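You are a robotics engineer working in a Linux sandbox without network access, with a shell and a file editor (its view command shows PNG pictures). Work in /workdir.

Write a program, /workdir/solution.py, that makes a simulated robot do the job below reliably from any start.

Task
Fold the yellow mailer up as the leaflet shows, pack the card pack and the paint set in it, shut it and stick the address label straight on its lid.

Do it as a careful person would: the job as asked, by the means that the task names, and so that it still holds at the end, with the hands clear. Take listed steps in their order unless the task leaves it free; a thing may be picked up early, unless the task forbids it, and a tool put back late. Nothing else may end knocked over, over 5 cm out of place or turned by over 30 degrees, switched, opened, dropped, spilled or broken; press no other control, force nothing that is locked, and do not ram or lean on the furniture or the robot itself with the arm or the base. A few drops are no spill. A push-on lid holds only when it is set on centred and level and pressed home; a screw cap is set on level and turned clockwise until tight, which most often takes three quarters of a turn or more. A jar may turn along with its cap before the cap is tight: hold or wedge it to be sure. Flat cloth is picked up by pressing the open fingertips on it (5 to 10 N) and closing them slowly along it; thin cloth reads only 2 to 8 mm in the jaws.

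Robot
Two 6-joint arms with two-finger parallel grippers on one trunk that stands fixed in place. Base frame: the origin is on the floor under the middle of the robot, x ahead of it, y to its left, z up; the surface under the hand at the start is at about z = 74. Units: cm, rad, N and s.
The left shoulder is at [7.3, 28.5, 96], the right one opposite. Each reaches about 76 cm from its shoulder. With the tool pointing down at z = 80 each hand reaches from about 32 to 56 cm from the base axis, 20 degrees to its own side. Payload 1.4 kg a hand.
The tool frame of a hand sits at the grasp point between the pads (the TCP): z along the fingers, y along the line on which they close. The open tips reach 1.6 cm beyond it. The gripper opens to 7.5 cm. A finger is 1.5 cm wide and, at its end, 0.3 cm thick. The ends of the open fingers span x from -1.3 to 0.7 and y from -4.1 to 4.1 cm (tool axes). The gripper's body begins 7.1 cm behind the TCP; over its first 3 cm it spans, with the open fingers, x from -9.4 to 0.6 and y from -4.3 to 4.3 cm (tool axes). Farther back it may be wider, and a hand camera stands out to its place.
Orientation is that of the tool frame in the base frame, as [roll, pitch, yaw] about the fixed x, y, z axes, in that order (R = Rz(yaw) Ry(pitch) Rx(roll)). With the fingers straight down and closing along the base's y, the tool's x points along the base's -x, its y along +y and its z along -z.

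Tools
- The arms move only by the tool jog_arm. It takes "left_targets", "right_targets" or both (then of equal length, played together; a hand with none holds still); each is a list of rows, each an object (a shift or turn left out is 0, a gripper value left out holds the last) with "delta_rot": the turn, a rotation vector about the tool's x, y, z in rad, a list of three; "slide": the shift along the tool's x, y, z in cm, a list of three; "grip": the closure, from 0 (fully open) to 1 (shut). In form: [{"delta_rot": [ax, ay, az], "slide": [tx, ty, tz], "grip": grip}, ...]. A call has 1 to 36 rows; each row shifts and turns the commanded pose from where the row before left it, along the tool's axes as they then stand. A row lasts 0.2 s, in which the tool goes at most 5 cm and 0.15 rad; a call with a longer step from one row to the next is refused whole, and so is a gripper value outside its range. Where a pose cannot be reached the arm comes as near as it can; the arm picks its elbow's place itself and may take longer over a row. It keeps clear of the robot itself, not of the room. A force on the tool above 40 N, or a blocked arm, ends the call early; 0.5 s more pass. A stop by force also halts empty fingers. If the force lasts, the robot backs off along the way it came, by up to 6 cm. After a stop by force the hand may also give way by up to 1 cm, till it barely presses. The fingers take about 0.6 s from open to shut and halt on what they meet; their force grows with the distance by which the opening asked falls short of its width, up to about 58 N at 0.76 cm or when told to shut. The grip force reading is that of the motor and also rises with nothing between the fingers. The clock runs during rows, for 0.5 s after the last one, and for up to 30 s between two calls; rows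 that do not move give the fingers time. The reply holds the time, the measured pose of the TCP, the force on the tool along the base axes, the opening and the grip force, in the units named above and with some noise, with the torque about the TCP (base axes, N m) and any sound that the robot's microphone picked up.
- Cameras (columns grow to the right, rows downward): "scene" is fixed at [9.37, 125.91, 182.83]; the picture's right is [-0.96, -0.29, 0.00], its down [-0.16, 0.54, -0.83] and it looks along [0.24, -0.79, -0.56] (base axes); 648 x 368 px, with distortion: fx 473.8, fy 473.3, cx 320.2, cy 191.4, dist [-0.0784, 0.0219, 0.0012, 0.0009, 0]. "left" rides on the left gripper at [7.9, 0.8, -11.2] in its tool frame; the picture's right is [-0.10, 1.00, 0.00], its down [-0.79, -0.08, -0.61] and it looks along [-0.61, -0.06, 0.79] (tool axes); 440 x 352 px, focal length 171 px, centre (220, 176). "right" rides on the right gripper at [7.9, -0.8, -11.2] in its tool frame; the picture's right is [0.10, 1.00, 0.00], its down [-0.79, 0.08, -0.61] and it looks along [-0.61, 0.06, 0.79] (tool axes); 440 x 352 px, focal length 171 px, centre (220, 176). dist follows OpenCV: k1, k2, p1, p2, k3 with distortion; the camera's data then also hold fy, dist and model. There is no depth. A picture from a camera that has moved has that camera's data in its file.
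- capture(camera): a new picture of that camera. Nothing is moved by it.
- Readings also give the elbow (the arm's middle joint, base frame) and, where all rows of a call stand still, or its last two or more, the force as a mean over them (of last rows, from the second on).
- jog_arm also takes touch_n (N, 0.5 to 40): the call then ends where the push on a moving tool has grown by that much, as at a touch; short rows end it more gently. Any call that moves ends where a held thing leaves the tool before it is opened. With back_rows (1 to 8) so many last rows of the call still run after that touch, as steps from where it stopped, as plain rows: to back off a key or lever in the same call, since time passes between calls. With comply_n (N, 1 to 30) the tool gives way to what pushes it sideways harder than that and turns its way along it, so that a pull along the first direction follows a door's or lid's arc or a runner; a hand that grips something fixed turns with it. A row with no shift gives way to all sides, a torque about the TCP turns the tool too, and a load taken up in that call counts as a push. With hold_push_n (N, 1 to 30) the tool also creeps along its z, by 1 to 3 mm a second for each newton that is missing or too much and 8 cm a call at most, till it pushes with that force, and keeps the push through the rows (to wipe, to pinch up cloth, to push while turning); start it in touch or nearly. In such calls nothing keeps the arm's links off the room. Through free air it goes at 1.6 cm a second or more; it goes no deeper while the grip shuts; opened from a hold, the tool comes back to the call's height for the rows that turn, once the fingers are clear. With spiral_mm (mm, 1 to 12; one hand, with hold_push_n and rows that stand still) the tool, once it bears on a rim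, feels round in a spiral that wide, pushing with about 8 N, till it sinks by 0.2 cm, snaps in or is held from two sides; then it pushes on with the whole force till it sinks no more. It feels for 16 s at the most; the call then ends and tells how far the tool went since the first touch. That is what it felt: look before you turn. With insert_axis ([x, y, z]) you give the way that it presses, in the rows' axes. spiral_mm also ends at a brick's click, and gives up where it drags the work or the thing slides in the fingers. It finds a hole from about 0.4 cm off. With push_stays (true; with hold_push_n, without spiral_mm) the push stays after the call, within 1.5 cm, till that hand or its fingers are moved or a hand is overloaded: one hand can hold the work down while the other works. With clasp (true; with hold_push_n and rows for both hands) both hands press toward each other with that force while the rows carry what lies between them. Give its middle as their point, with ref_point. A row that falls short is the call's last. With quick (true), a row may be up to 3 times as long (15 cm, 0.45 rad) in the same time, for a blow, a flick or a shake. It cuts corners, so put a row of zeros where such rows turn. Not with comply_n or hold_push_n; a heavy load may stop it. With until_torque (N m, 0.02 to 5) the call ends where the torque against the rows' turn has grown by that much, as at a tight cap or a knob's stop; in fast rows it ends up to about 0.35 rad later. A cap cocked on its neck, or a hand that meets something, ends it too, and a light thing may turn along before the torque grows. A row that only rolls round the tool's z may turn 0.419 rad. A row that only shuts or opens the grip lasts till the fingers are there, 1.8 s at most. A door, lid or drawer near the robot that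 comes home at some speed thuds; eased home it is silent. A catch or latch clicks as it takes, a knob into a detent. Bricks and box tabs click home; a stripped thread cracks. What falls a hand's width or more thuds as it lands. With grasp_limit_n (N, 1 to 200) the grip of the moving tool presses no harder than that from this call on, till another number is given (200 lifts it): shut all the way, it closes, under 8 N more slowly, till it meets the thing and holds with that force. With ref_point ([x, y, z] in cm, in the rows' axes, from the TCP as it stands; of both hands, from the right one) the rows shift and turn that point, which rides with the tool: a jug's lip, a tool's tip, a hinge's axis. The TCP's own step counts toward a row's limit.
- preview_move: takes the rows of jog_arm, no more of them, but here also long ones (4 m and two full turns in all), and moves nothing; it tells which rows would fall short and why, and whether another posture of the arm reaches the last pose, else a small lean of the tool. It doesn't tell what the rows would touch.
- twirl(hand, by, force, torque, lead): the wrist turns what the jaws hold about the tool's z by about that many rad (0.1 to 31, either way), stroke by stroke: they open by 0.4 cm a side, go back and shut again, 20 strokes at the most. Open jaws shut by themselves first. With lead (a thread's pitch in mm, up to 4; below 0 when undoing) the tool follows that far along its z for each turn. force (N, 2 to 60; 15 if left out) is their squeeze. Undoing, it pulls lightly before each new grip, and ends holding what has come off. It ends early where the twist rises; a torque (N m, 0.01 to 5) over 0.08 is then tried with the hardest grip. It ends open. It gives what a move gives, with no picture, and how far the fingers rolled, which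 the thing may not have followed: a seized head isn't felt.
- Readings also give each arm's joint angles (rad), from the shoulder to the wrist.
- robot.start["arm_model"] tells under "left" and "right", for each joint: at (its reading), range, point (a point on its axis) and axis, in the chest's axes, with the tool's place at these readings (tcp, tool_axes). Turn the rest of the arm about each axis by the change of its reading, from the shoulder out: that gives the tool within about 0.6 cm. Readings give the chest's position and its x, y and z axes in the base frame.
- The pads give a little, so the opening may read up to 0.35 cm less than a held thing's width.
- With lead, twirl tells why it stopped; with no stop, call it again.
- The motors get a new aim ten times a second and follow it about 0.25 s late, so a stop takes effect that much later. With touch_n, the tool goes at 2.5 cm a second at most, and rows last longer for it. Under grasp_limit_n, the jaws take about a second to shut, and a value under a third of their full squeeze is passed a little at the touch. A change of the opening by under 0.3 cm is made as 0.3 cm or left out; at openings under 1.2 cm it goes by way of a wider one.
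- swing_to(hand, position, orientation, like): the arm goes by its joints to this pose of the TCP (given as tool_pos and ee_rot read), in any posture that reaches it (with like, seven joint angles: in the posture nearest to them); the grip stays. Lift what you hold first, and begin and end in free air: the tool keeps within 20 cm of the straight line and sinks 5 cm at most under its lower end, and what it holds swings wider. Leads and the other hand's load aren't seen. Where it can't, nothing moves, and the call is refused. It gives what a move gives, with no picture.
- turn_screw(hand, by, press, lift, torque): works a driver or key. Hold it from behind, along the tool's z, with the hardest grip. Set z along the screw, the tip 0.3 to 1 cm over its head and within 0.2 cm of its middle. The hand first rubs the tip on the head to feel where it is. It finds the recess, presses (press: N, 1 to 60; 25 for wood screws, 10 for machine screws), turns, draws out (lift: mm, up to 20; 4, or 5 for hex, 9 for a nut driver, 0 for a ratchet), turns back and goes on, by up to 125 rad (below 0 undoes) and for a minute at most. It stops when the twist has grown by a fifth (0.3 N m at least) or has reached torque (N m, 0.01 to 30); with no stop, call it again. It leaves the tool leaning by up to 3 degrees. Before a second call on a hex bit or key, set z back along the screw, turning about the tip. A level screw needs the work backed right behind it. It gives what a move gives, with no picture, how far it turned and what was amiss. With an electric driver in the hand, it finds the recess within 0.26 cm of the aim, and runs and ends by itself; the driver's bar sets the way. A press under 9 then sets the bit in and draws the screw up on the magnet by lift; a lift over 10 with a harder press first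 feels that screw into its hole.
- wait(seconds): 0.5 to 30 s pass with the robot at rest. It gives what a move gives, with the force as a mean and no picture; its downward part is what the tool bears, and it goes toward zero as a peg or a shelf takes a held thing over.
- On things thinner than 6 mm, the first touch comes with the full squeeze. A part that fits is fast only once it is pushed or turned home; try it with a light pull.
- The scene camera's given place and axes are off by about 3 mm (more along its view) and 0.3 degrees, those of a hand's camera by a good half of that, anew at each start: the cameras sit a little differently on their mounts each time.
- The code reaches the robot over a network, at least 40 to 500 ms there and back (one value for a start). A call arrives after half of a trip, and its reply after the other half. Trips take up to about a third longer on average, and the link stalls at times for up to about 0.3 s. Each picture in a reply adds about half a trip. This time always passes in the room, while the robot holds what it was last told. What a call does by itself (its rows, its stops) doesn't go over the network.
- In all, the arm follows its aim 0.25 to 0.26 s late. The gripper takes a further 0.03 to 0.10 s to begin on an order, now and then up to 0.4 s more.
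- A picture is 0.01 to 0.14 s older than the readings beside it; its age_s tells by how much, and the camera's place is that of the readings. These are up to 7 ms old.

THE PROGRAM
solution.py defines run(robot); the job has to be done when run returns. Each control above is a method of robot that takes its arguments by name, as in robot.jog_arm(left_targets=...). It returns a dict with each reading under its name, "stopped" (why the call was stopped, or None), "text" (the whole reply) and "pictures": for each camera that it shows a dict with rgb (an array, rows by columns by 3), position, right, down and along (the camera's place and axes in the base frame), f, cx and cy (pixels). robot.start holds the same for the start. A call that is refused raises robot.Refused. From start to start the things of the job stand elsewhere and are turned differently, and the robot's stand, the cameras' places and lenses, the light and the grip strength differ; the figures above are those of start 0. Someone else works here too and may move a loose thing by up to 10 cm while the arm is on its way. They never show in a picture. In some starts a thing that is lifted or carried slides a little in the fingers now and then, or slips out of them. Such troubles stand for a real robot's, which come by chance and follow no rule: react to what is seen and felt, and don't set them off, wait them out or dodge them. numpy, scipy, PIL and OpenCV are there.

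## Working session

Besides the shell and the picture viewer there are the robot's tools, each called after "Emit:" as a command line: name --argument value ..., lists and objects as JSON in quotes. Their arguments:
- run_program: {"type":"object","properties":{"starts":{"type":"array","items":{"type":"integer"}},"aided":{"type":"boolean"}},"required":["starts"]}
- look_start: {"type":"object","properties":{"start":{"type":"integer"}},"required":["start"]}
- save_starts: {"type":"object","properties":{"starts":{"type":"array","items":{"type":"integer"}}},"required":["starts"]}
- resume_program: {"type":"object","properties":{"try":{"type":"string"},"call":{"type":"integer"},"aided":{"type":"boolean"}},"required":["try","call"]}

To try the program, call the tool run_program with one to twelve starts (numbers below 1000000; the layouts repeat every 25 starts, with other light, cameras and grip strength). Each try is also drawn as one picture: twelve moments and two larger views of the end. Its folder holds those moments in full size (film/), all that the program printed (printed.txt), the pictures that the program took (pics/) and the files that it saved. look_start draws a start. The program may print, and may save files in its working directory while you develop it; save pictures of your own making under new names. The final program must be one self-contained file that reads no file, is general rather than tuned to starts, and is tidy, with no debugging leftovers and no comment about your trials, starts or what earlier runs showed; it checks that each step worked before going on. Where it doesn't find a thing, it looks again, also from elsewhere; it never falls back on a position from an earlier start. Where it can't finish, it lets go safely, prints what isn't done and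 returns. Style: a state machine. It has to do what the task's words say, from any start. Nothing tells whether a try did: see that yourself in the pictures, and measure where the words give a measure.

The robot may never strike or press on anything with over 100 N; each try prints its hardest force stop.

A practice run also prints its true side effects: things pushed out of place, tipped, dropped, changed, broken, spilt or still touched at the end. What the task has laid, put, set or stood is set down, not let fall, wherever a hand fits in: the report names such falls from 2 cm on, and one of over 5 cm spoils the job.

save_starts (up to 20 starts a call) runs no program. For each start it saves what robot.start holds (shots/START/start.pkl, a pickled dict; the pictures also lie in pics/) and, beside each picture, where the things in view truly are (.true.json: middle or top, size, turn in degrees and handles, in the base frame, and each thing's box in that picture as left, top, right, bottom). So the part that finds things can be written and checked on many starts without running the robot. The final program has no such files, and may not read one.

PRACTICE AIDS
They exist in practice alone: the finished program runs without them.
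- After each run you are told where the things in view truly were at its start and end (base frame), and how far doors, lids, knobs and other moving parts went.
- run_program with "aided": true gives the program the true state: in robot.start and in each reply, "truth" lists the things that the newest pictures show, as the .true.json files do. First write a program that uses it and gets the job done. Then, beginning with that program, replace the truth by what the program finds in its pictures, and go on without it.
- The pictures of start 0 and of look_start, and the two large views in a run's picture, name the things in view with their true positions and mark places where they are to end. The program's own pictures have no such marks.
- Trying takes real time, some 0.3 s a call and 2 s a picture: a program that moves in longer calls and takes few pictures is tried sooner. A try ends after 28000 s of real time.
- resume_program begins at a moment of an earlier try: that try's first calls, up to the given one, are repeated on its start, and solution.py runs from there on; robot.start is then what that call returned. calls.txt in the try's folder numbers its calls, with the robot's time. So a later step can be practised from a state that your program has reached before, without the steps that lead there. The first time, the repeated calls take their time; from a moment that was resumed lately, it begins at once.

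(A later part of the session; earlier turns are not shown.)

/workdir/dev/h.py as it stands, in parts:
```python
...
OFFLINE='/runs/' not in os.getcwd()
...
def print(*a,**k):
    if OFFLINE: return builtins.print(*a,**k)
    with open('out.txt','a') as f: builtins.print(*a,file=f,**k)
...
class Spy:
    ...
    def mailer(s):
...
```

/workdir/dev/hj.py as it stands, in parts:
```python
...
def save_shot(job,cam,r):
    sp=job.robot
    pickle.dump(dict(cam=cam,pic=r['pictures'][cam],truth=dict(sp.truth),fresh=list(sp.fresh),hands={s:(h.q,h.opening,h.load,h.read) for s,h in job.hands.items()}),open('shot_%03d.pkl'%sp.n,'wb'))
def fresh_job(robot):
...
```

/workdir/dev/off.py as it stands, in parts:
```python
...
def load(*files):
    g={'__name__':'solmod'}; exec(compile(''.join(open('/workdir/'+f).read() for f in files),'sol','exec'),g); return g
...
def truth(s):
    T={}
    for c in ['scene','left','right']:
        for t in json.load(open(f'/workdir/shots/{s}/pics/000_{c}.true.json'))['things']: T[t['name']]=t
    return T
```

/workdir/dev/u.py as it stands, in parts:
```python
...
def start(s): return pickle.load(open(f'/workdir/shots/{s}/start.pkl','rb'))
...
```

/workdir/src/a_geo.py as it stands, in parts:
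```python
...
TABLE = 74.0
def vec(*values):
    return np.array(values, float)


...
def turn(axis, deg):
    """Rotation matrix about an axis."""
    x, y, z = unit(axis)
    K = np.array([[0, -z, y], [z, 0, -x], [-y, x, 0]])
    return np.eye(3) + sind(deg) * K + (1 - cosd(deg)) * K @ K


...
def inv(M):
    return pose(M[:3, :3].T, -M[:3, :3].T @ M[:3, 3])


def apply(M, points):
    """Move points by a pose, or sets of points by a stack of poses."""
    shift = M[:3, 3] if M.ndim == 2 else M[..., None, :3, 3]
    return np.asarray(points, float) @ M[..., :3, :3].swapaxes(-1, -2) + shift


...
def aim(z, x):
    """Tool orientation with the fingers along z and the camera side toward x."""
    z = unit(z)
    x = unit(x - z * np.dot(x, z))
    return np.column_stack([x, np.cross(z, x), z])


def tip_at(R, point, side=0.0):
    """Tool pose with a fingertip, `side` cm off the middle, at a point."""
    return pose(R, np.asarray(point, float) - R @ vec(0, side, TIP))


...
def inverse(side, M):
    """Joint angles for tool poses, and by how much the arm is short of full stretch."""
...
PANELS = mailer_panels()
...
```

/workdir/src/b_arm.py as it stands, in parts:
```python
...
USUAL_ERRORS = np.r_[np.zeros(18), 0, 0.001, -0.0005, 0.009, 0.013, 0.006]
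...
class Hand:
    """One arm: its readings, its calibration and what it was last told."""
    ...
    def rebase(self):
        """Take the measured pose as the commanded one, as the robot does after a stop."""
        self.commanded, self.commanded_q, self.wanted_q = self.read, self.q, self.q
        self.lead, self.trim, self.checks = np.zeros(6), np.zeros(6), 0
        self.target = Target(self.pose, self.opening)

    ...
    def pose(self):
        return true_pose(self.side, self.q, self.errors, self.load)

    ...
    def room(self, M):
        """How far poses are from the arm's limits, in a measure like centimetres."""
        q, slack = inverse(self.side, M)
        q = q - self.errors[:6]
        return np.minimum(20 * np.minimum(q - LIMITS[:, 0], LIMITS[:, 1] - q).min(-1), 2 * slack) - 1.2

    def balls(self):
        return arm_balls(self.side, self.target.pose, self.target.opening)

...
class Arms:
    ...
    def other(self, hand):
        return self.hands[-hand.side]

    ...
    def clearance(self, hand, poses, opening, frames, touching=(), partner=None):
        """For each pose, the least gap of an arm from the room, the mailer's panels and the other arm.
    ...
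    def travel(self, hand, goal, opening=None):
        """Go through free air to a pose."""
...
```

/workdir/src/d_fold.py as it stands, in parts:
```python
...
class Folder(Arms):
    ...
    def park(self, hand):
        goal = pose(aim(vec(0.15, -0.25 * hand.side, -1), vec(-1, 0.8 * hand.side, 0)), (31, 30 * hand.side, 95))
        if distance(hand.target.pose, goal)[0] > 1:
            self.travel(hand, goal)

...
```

View /workdir/v/a.png

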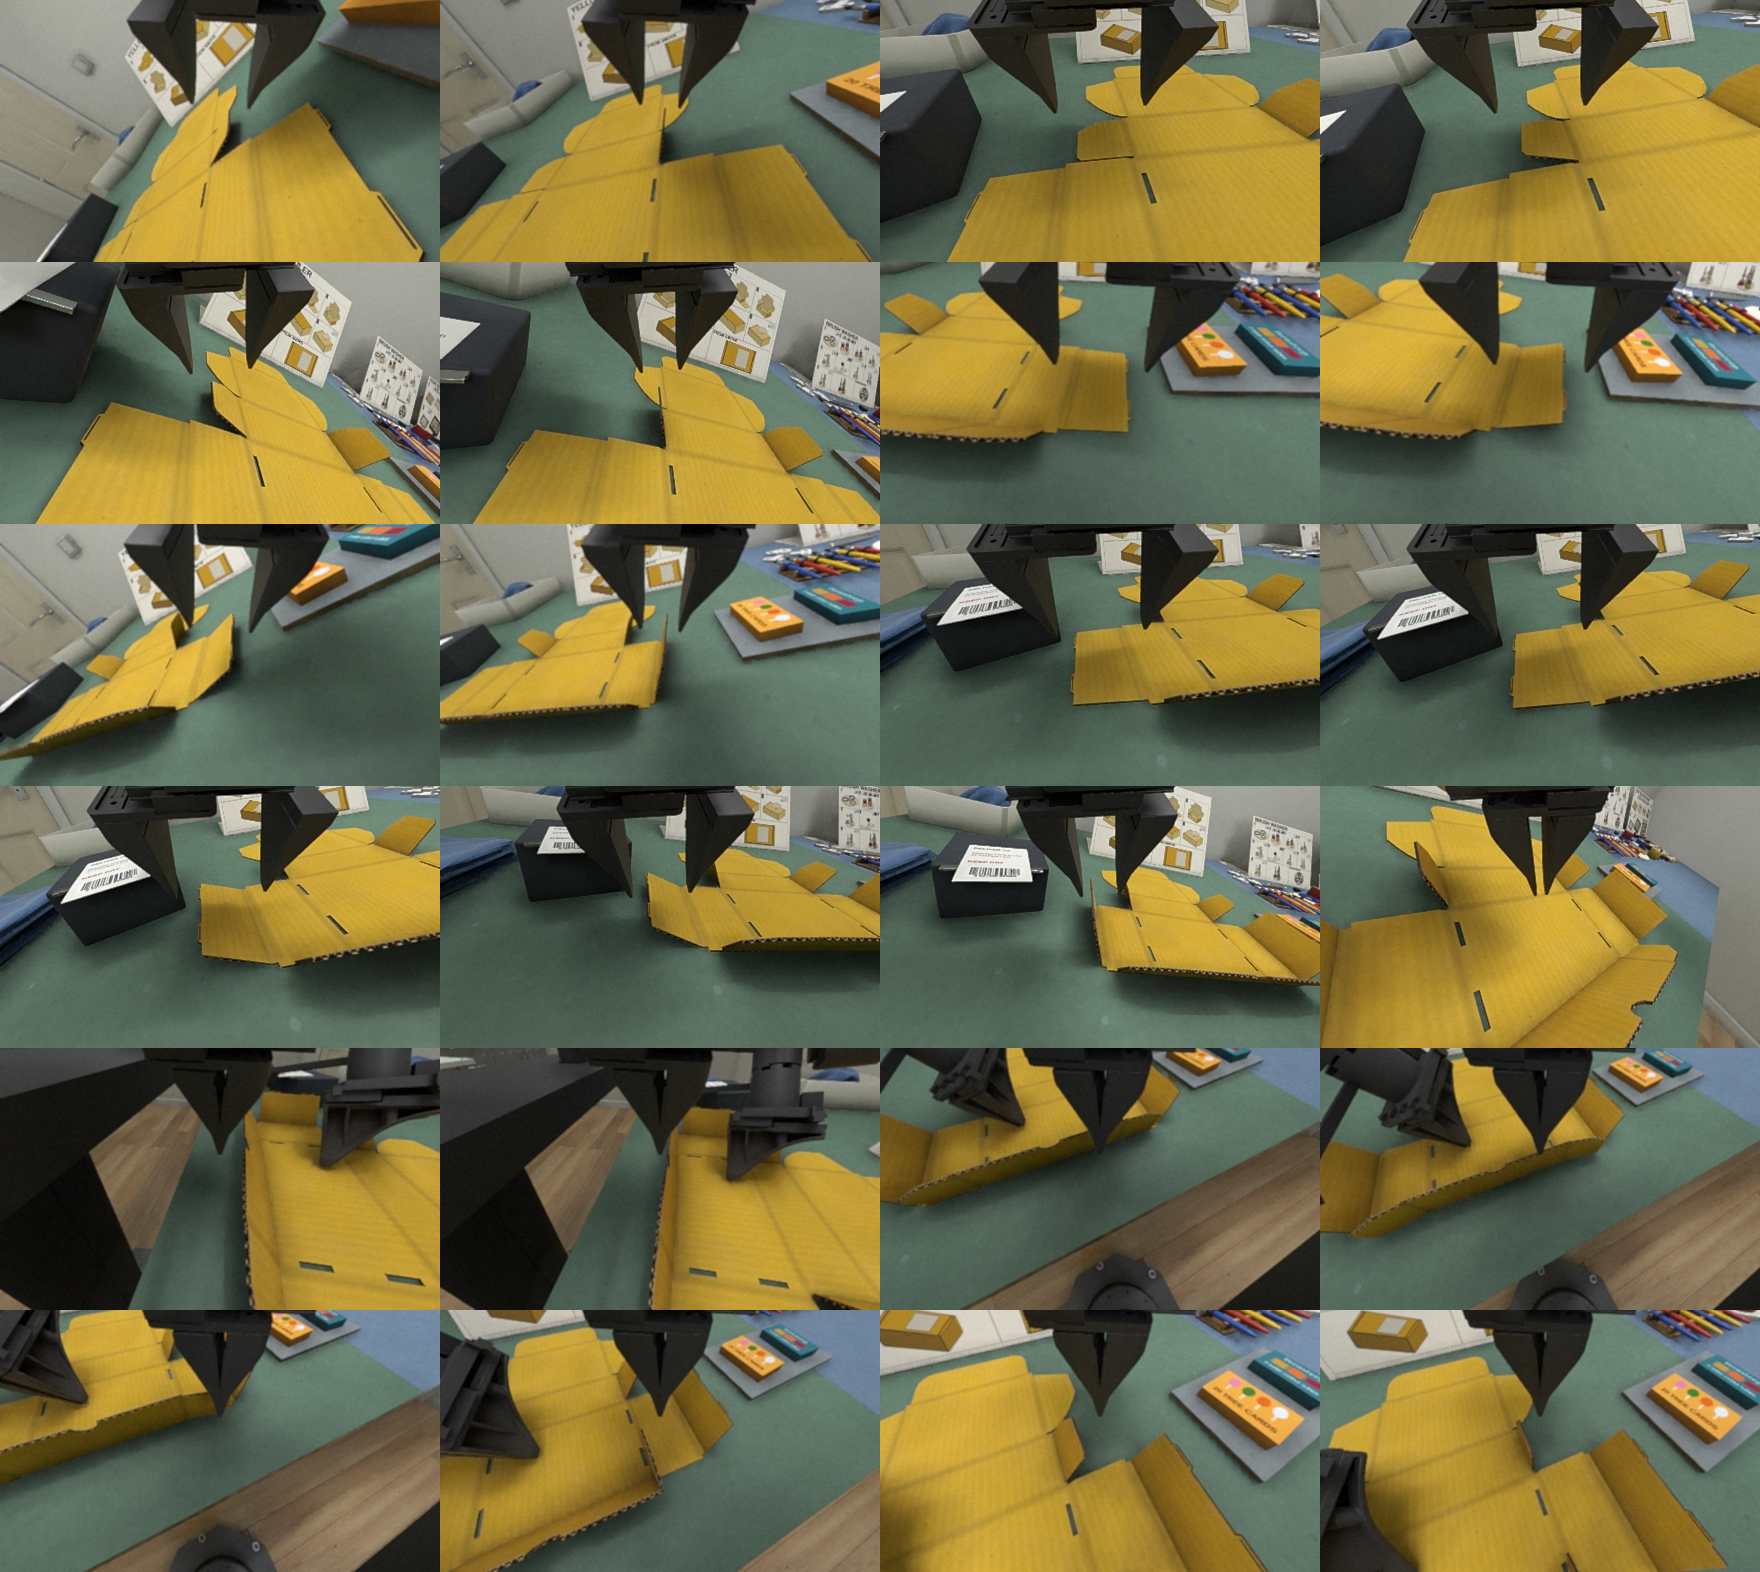

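View /workdir/v/b.png

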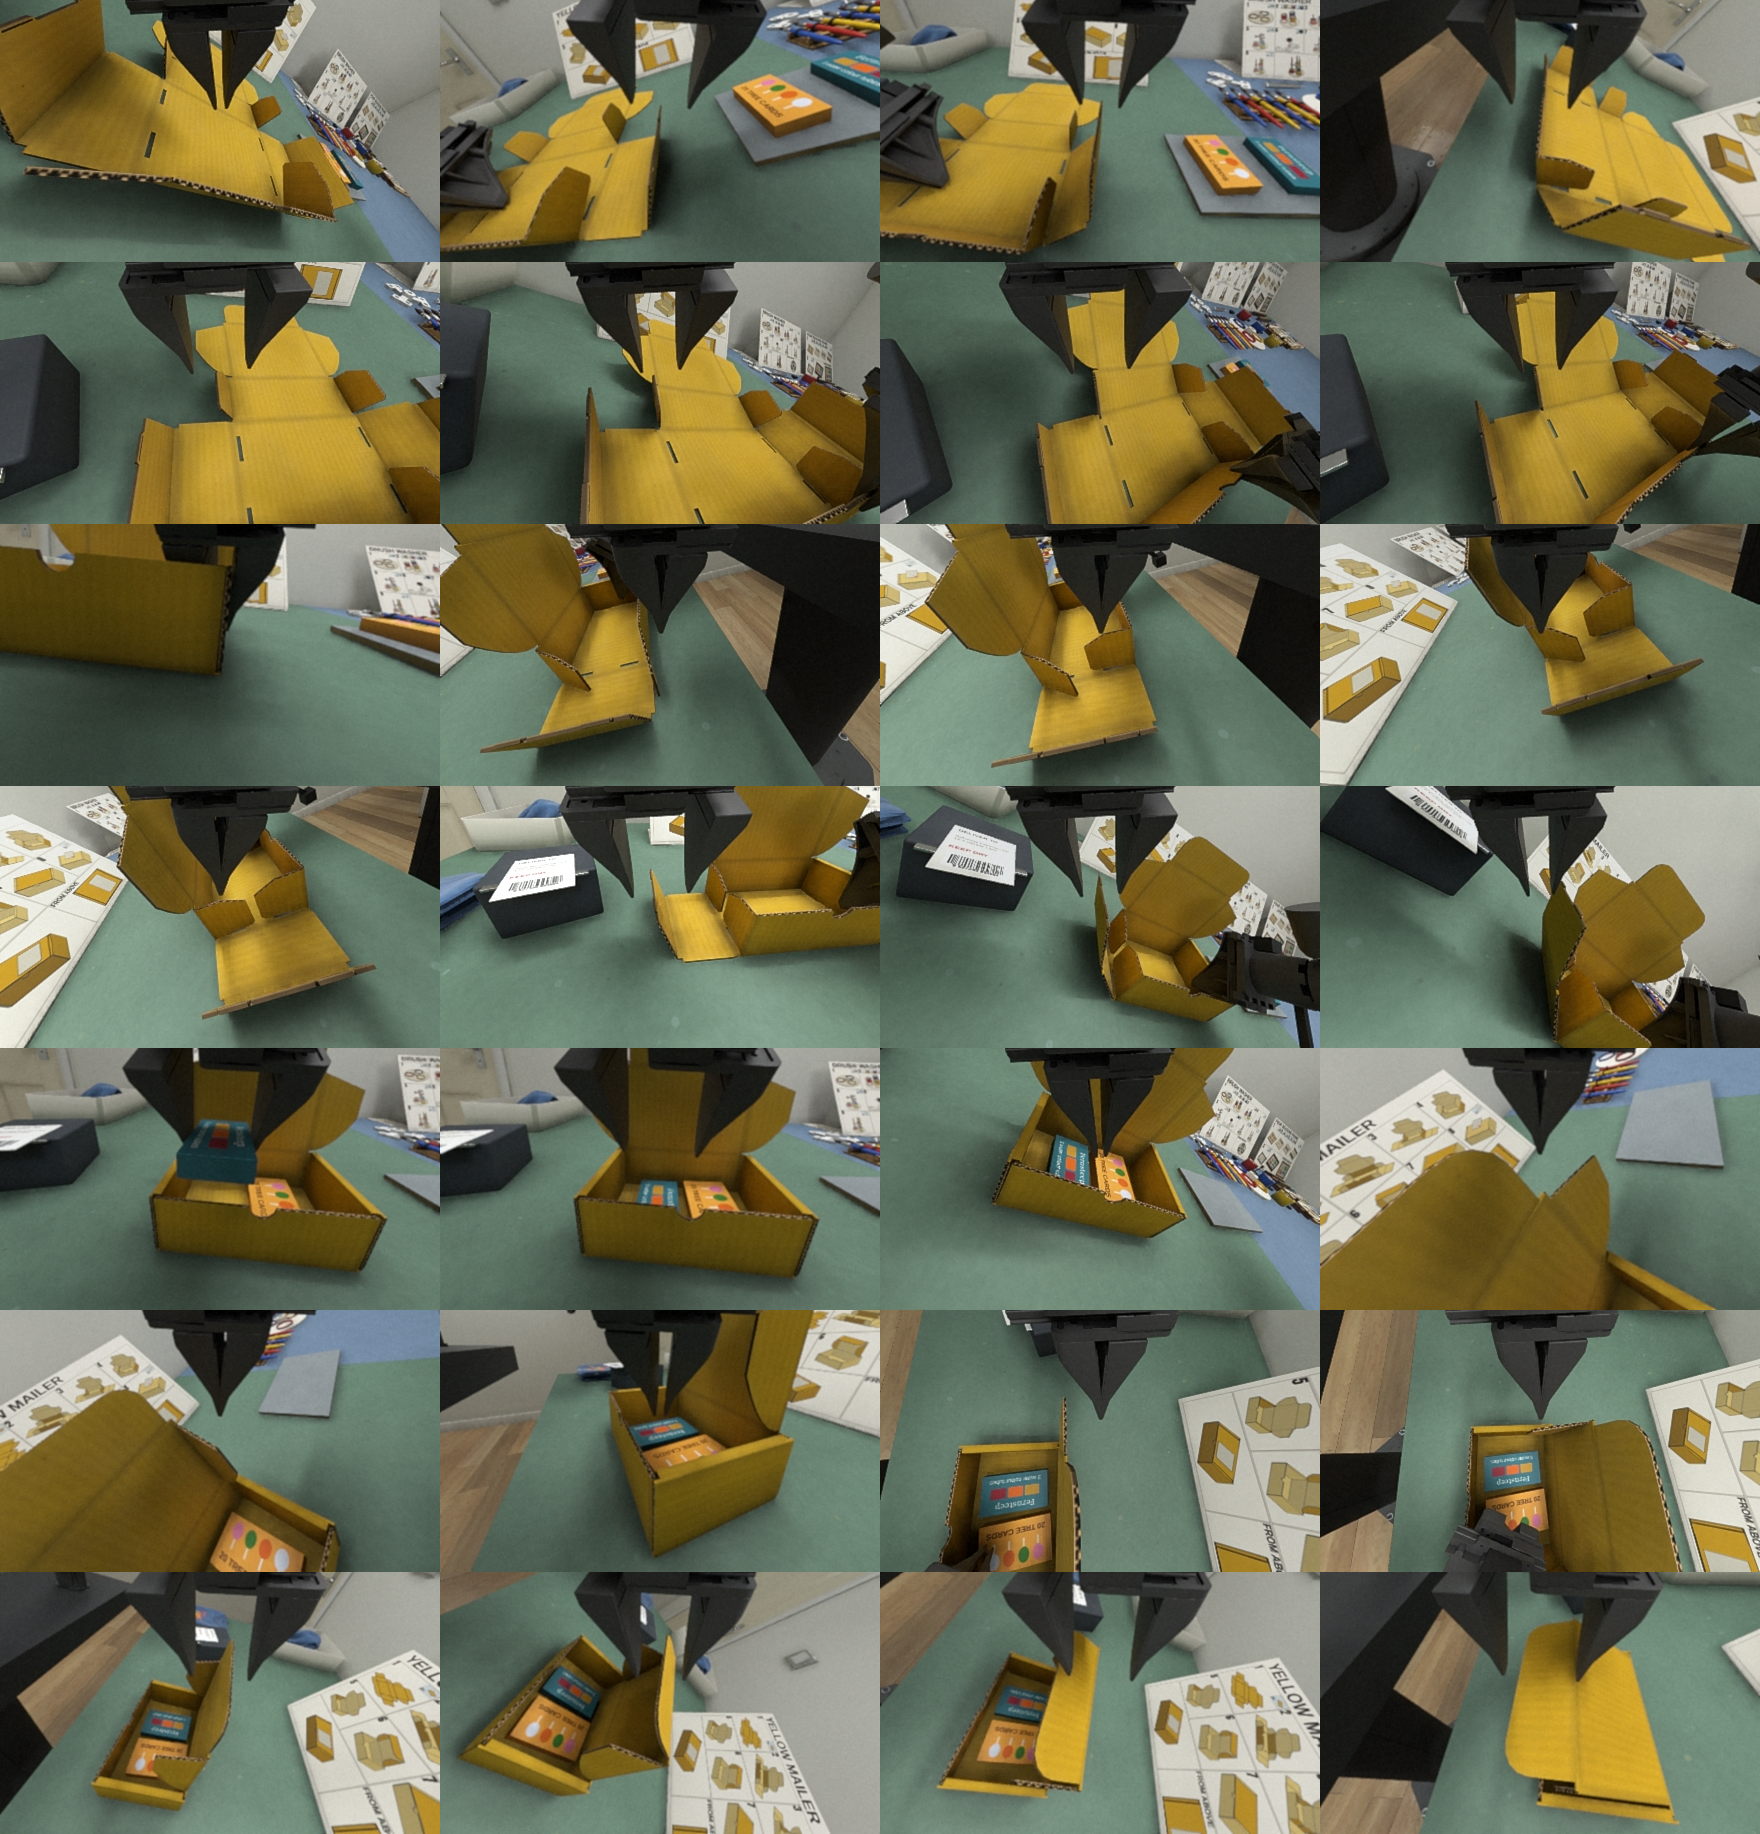

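```bash
cd /workdir; python3 - <<'EOF'
import pickle
s=pickle.load(open('shots/1/start.pkl','rb'))
for c,p in s['pictures'].items(): print(c,{k:(v if k!='rgb' else v.shape) for k,v in p.items()})
import sys; sys.path.insert(0,'dev')
from off import truth
for st in range(25):
    T=truth(st); f=lambda n:'%5.1f %5.1f %4.0f'%(*T[n]['centre'][:2],T[n]['yaw']) if n in T else ' '*16
    print(st,'|',f('yellow mailer'),'|',f('address label'),'|',f('card pack'),'|',f('paint set'))
EOF
cat > dev/x8.py <<'EOF'
OUTL=np.vstack([p[3] for p in PANELS.values()]); OUTL=np.c_[OUTL,0*OUTL[:,0]]
def camera_of(p): return pose(np.column_stack([p['right'],p['down'],p['along']]),p['position'])
def viewpoints(job,hand,count,height,used):
    r=job.random.uniform; side=hand.side; mount=inv(Hand(side,job.robot.start).read)@camera_of(job.robot.start['pictures'][hand.name])
    P=np.array([tip_at(aim(vec(r(-.1,1),r(-.9,.4)*side,-1),turn(Z,r(-100,100))@-X),(r(30,52),r(-6,20)*side,TABLE+height+r(0,4))) for _ in range(600)])
    L=apply(np.linalg.inv(P@mount),apply(job.mailer.place,OUTL)); u,v=L[...,0]/L[...,2],L[...,1]/L[...,2]
    seen=((L[...,2]>3)&(abs(u)<1.2)&(abs(v)<.95)&((v<0)|(abs(u)>.7))).mean(1)
    ok=(hand.room(P)>2)&(job.clearance(hand,P,0,job.mailer.frames,partner=job.other(hand).balls())>3.5); ok&=seen>=min(.5,np.quantile(seen[ok],.5))
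    P=P[ok]; Q=inverse(side,P)[0]*(1.5,1.5,1.5,1,1,.7); out=[]
    for k in range(count):
        i=np.argmax(cdist(Q,used).min(1)) if used else np.argmax(seen[ok]); used.append(Q[i]); out.append(P[i])
    return out
def main(robot):
    job=fresh_job(robot); L,R=job.hands[1],job.hands[-1]
    for h in (L,R): h.errors=USUAL_ERRORS.copy(); h.rebase()
    def snap(cam):
        if not OFFLINE: save_shot(job,cam,job.robot.capture(camera=cam))
    if not OFFLINE: pickle.dump(robot.start,open('start.pkl','wb'))
    for h in (L,R): job.park(h)
    snap('scene')
    for h in (L,R):
        snap(h.name); used=[]
        for n,z in ((3,14),(8,5)):
            for M in viewpoints(job,h,n,z,used): job.travel(h,M,0); snap(h.name)
        for x,y in ((40,38),(46,30)):
            job.travel(h,pose(aim(vec(.1,0,-1),-X),(x,y*h.side,96)),0); snap(h.name)
        job.park(h)
    snap('scene')
EOF
for s in 0 3 12 19 23 30; do [ $s -lt 25 ] && ST=$s dev/o x8.py | tail -2; done; dev/mk dev/x8.py
```

```text
scene {'position': array([ 26.74,  45.98, 164.18]), 'right': array([-0.9422, -0.3351,  0.    ]), 'down': array([-0.285 ,  0.8013, -0.526 ]), 'along': array([ 0.1763, -0.4956, -0.8505]), 'f': 347.3, 'cx': 320.2, 'cy': 191.4, 'fy': 346.9, 'dist': array([-0.0784,  0.0219,  0.0012,  0.0009,  0.    ]), 'model': 'radial', 'age_s': 0.049, 'rgb': (368, 648, 3)}
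right {'position': array([ 23.24, -25.  , 111.97]), 'right': array([-0.0982,  0.9952,  0.0066]), 'down': array([0.7863, 0.0735, 0.6133]), 'along': array([ 0.6099,  0.0654, -0.7897]), 'f': 171.2, 'cx': 220.0, 'cy': 176.0, 'age_s': 0.039, 'rgb': (352, 440, 3)}
left {'position': array([ 23.55,  11.5 , 106.9 ]), 'right': array([ 0.1032,  0.9946, -0.0069]), 'down': array([ 0.7905, -0.0778,  0.6075]), 'along': array([ 0.6037, -0.0681, -0.7943]), 'f': 171.2, 'cx': 220.0, 'cy': 176.0, 'age_s': 0.021, 'rgb': (352, 440, 3)}
0 |  45.9 -10.2 -168 |  38.2  21.8 -115 |  36.8 -51.2  -77 |  46.7 -49.7  -84
1 |  36.7   1.4  -88 |  42.7  30.3  -73 |  44.5 -31.8 -172 |  45.1 -41.8 -179
2 |  48.1 -11.2 -112 |  44.7  23.5  -79 |  39.3 -39.4 -136 |  45.8 -47.0 -143
3 |  36.5  -7.1  -32 |  35.0  31.7 -122 |  33.6 -36.0 -171 |  34.4 -45.9 -178
4 |  36.9  -1.1 -111 |  46.3  36.0 -122 |  43.5 -38.3   16 |  41.5 -28.5    9
5 |  43.7 -10.3 -114 |  48.3  19.3  -87 |  47.5 -42.8  -72 |  57.3 -40.4  -79
6 |  39.2 -15.2  -58 |  40.2  25.4 -115 |  56.7 -36.1  108 |  46.9 -38.5  101
7 |  40.0 -17.0  -70 |  51.3  18.0 -102 |  38.1 -46.6 -113 |  47.0 -51.1 -120
8 |  39.2   3.2 -128 |  33.5  35.7  -79 |  31.6 -29.0  -87 |  41.6 -29.1  -94
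9 |  40.5  -1.9 -127 |  45.7  30.0  -73 |  33.0 -32.0  -96 |  42.8 -33.8 -103
10 |  41.2  -6.3  -79 |  43.5  23.0  -94 |  31.2 -38.0 -168 |  32.5 -47.9 -175
11 |  46.0  -7.9 -119 |  41.8  24.9  -78 |  42.3 -38.6  -99 |  52.0 -40.8 -106
12 |  39.2  -0.8   43 |  36.7  33.0  -76 |  31.4 -26.7  -84 |  41.4 -26.5  -91
13 |  36.6  -8.9  -57 |  36.3  25.4 -110 |  29.7 -43.2  -83 |  39.7 -42.7  -90
14 |  48.9 -10.4 -113 |  50.5  19.4  -70 |  41.9 -46.3  -76 |  51.8 -44.4  -83
15 |  34.0  -2.0  -80 |  27.8  33.2  -65 |  29.1 -30.9 -131 |  36.2 -38.0 -138
16 |  45.8 -15.0 -119 |  40.2  22.8 -117 |  30.3 -47.0  -89 |  40.3 -47.6  -96
17 |  39.6  10.6  -81 |  41.4  42.8  -98 |  58.6 -23.1   96 |  48.6 -23.3   89
18 |  34.6 -13.4 -104 |  41.2  22.6  -87 |  29.4 -50.9    8 |  28.7 -41.0    1
19 |  33.5   1.6  -88 |  34.5  36.2 -107 |  37.7 -39.7   29 |  33.5 -30.6   22
20 |  43.2  -6.2 -119 |  41.3  24.4 -100 |  43.0 -46.8   16 |  41.0 -37.0    9
21 |  44.4   3.1 -106 |  51.1  39.3  -77 |  45.2 -24.6  -84 |  55.2 -24.3  -91
22 |  45.4 -14.4  -66 |  52.4  24.4  -69 |  43.1 -43.5  -82 |  53.1 -42.9  -89
23 |  27.9  -4.4  -97 |  41.7  22.4  -59 |  35.9 -39.3  155 |  31.0 -48.1  148
24 |  40.6   3.6 -108 |  48.6  37.5  -98 |  39.2 -36.8   10 |  38.1 -26.8    3
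cpu 1.7610399723052979
cpu 1.56272554397583
cpu 1.5851829051971436
cpu 1.3646113872528076
cpu 1.560056209564209
```

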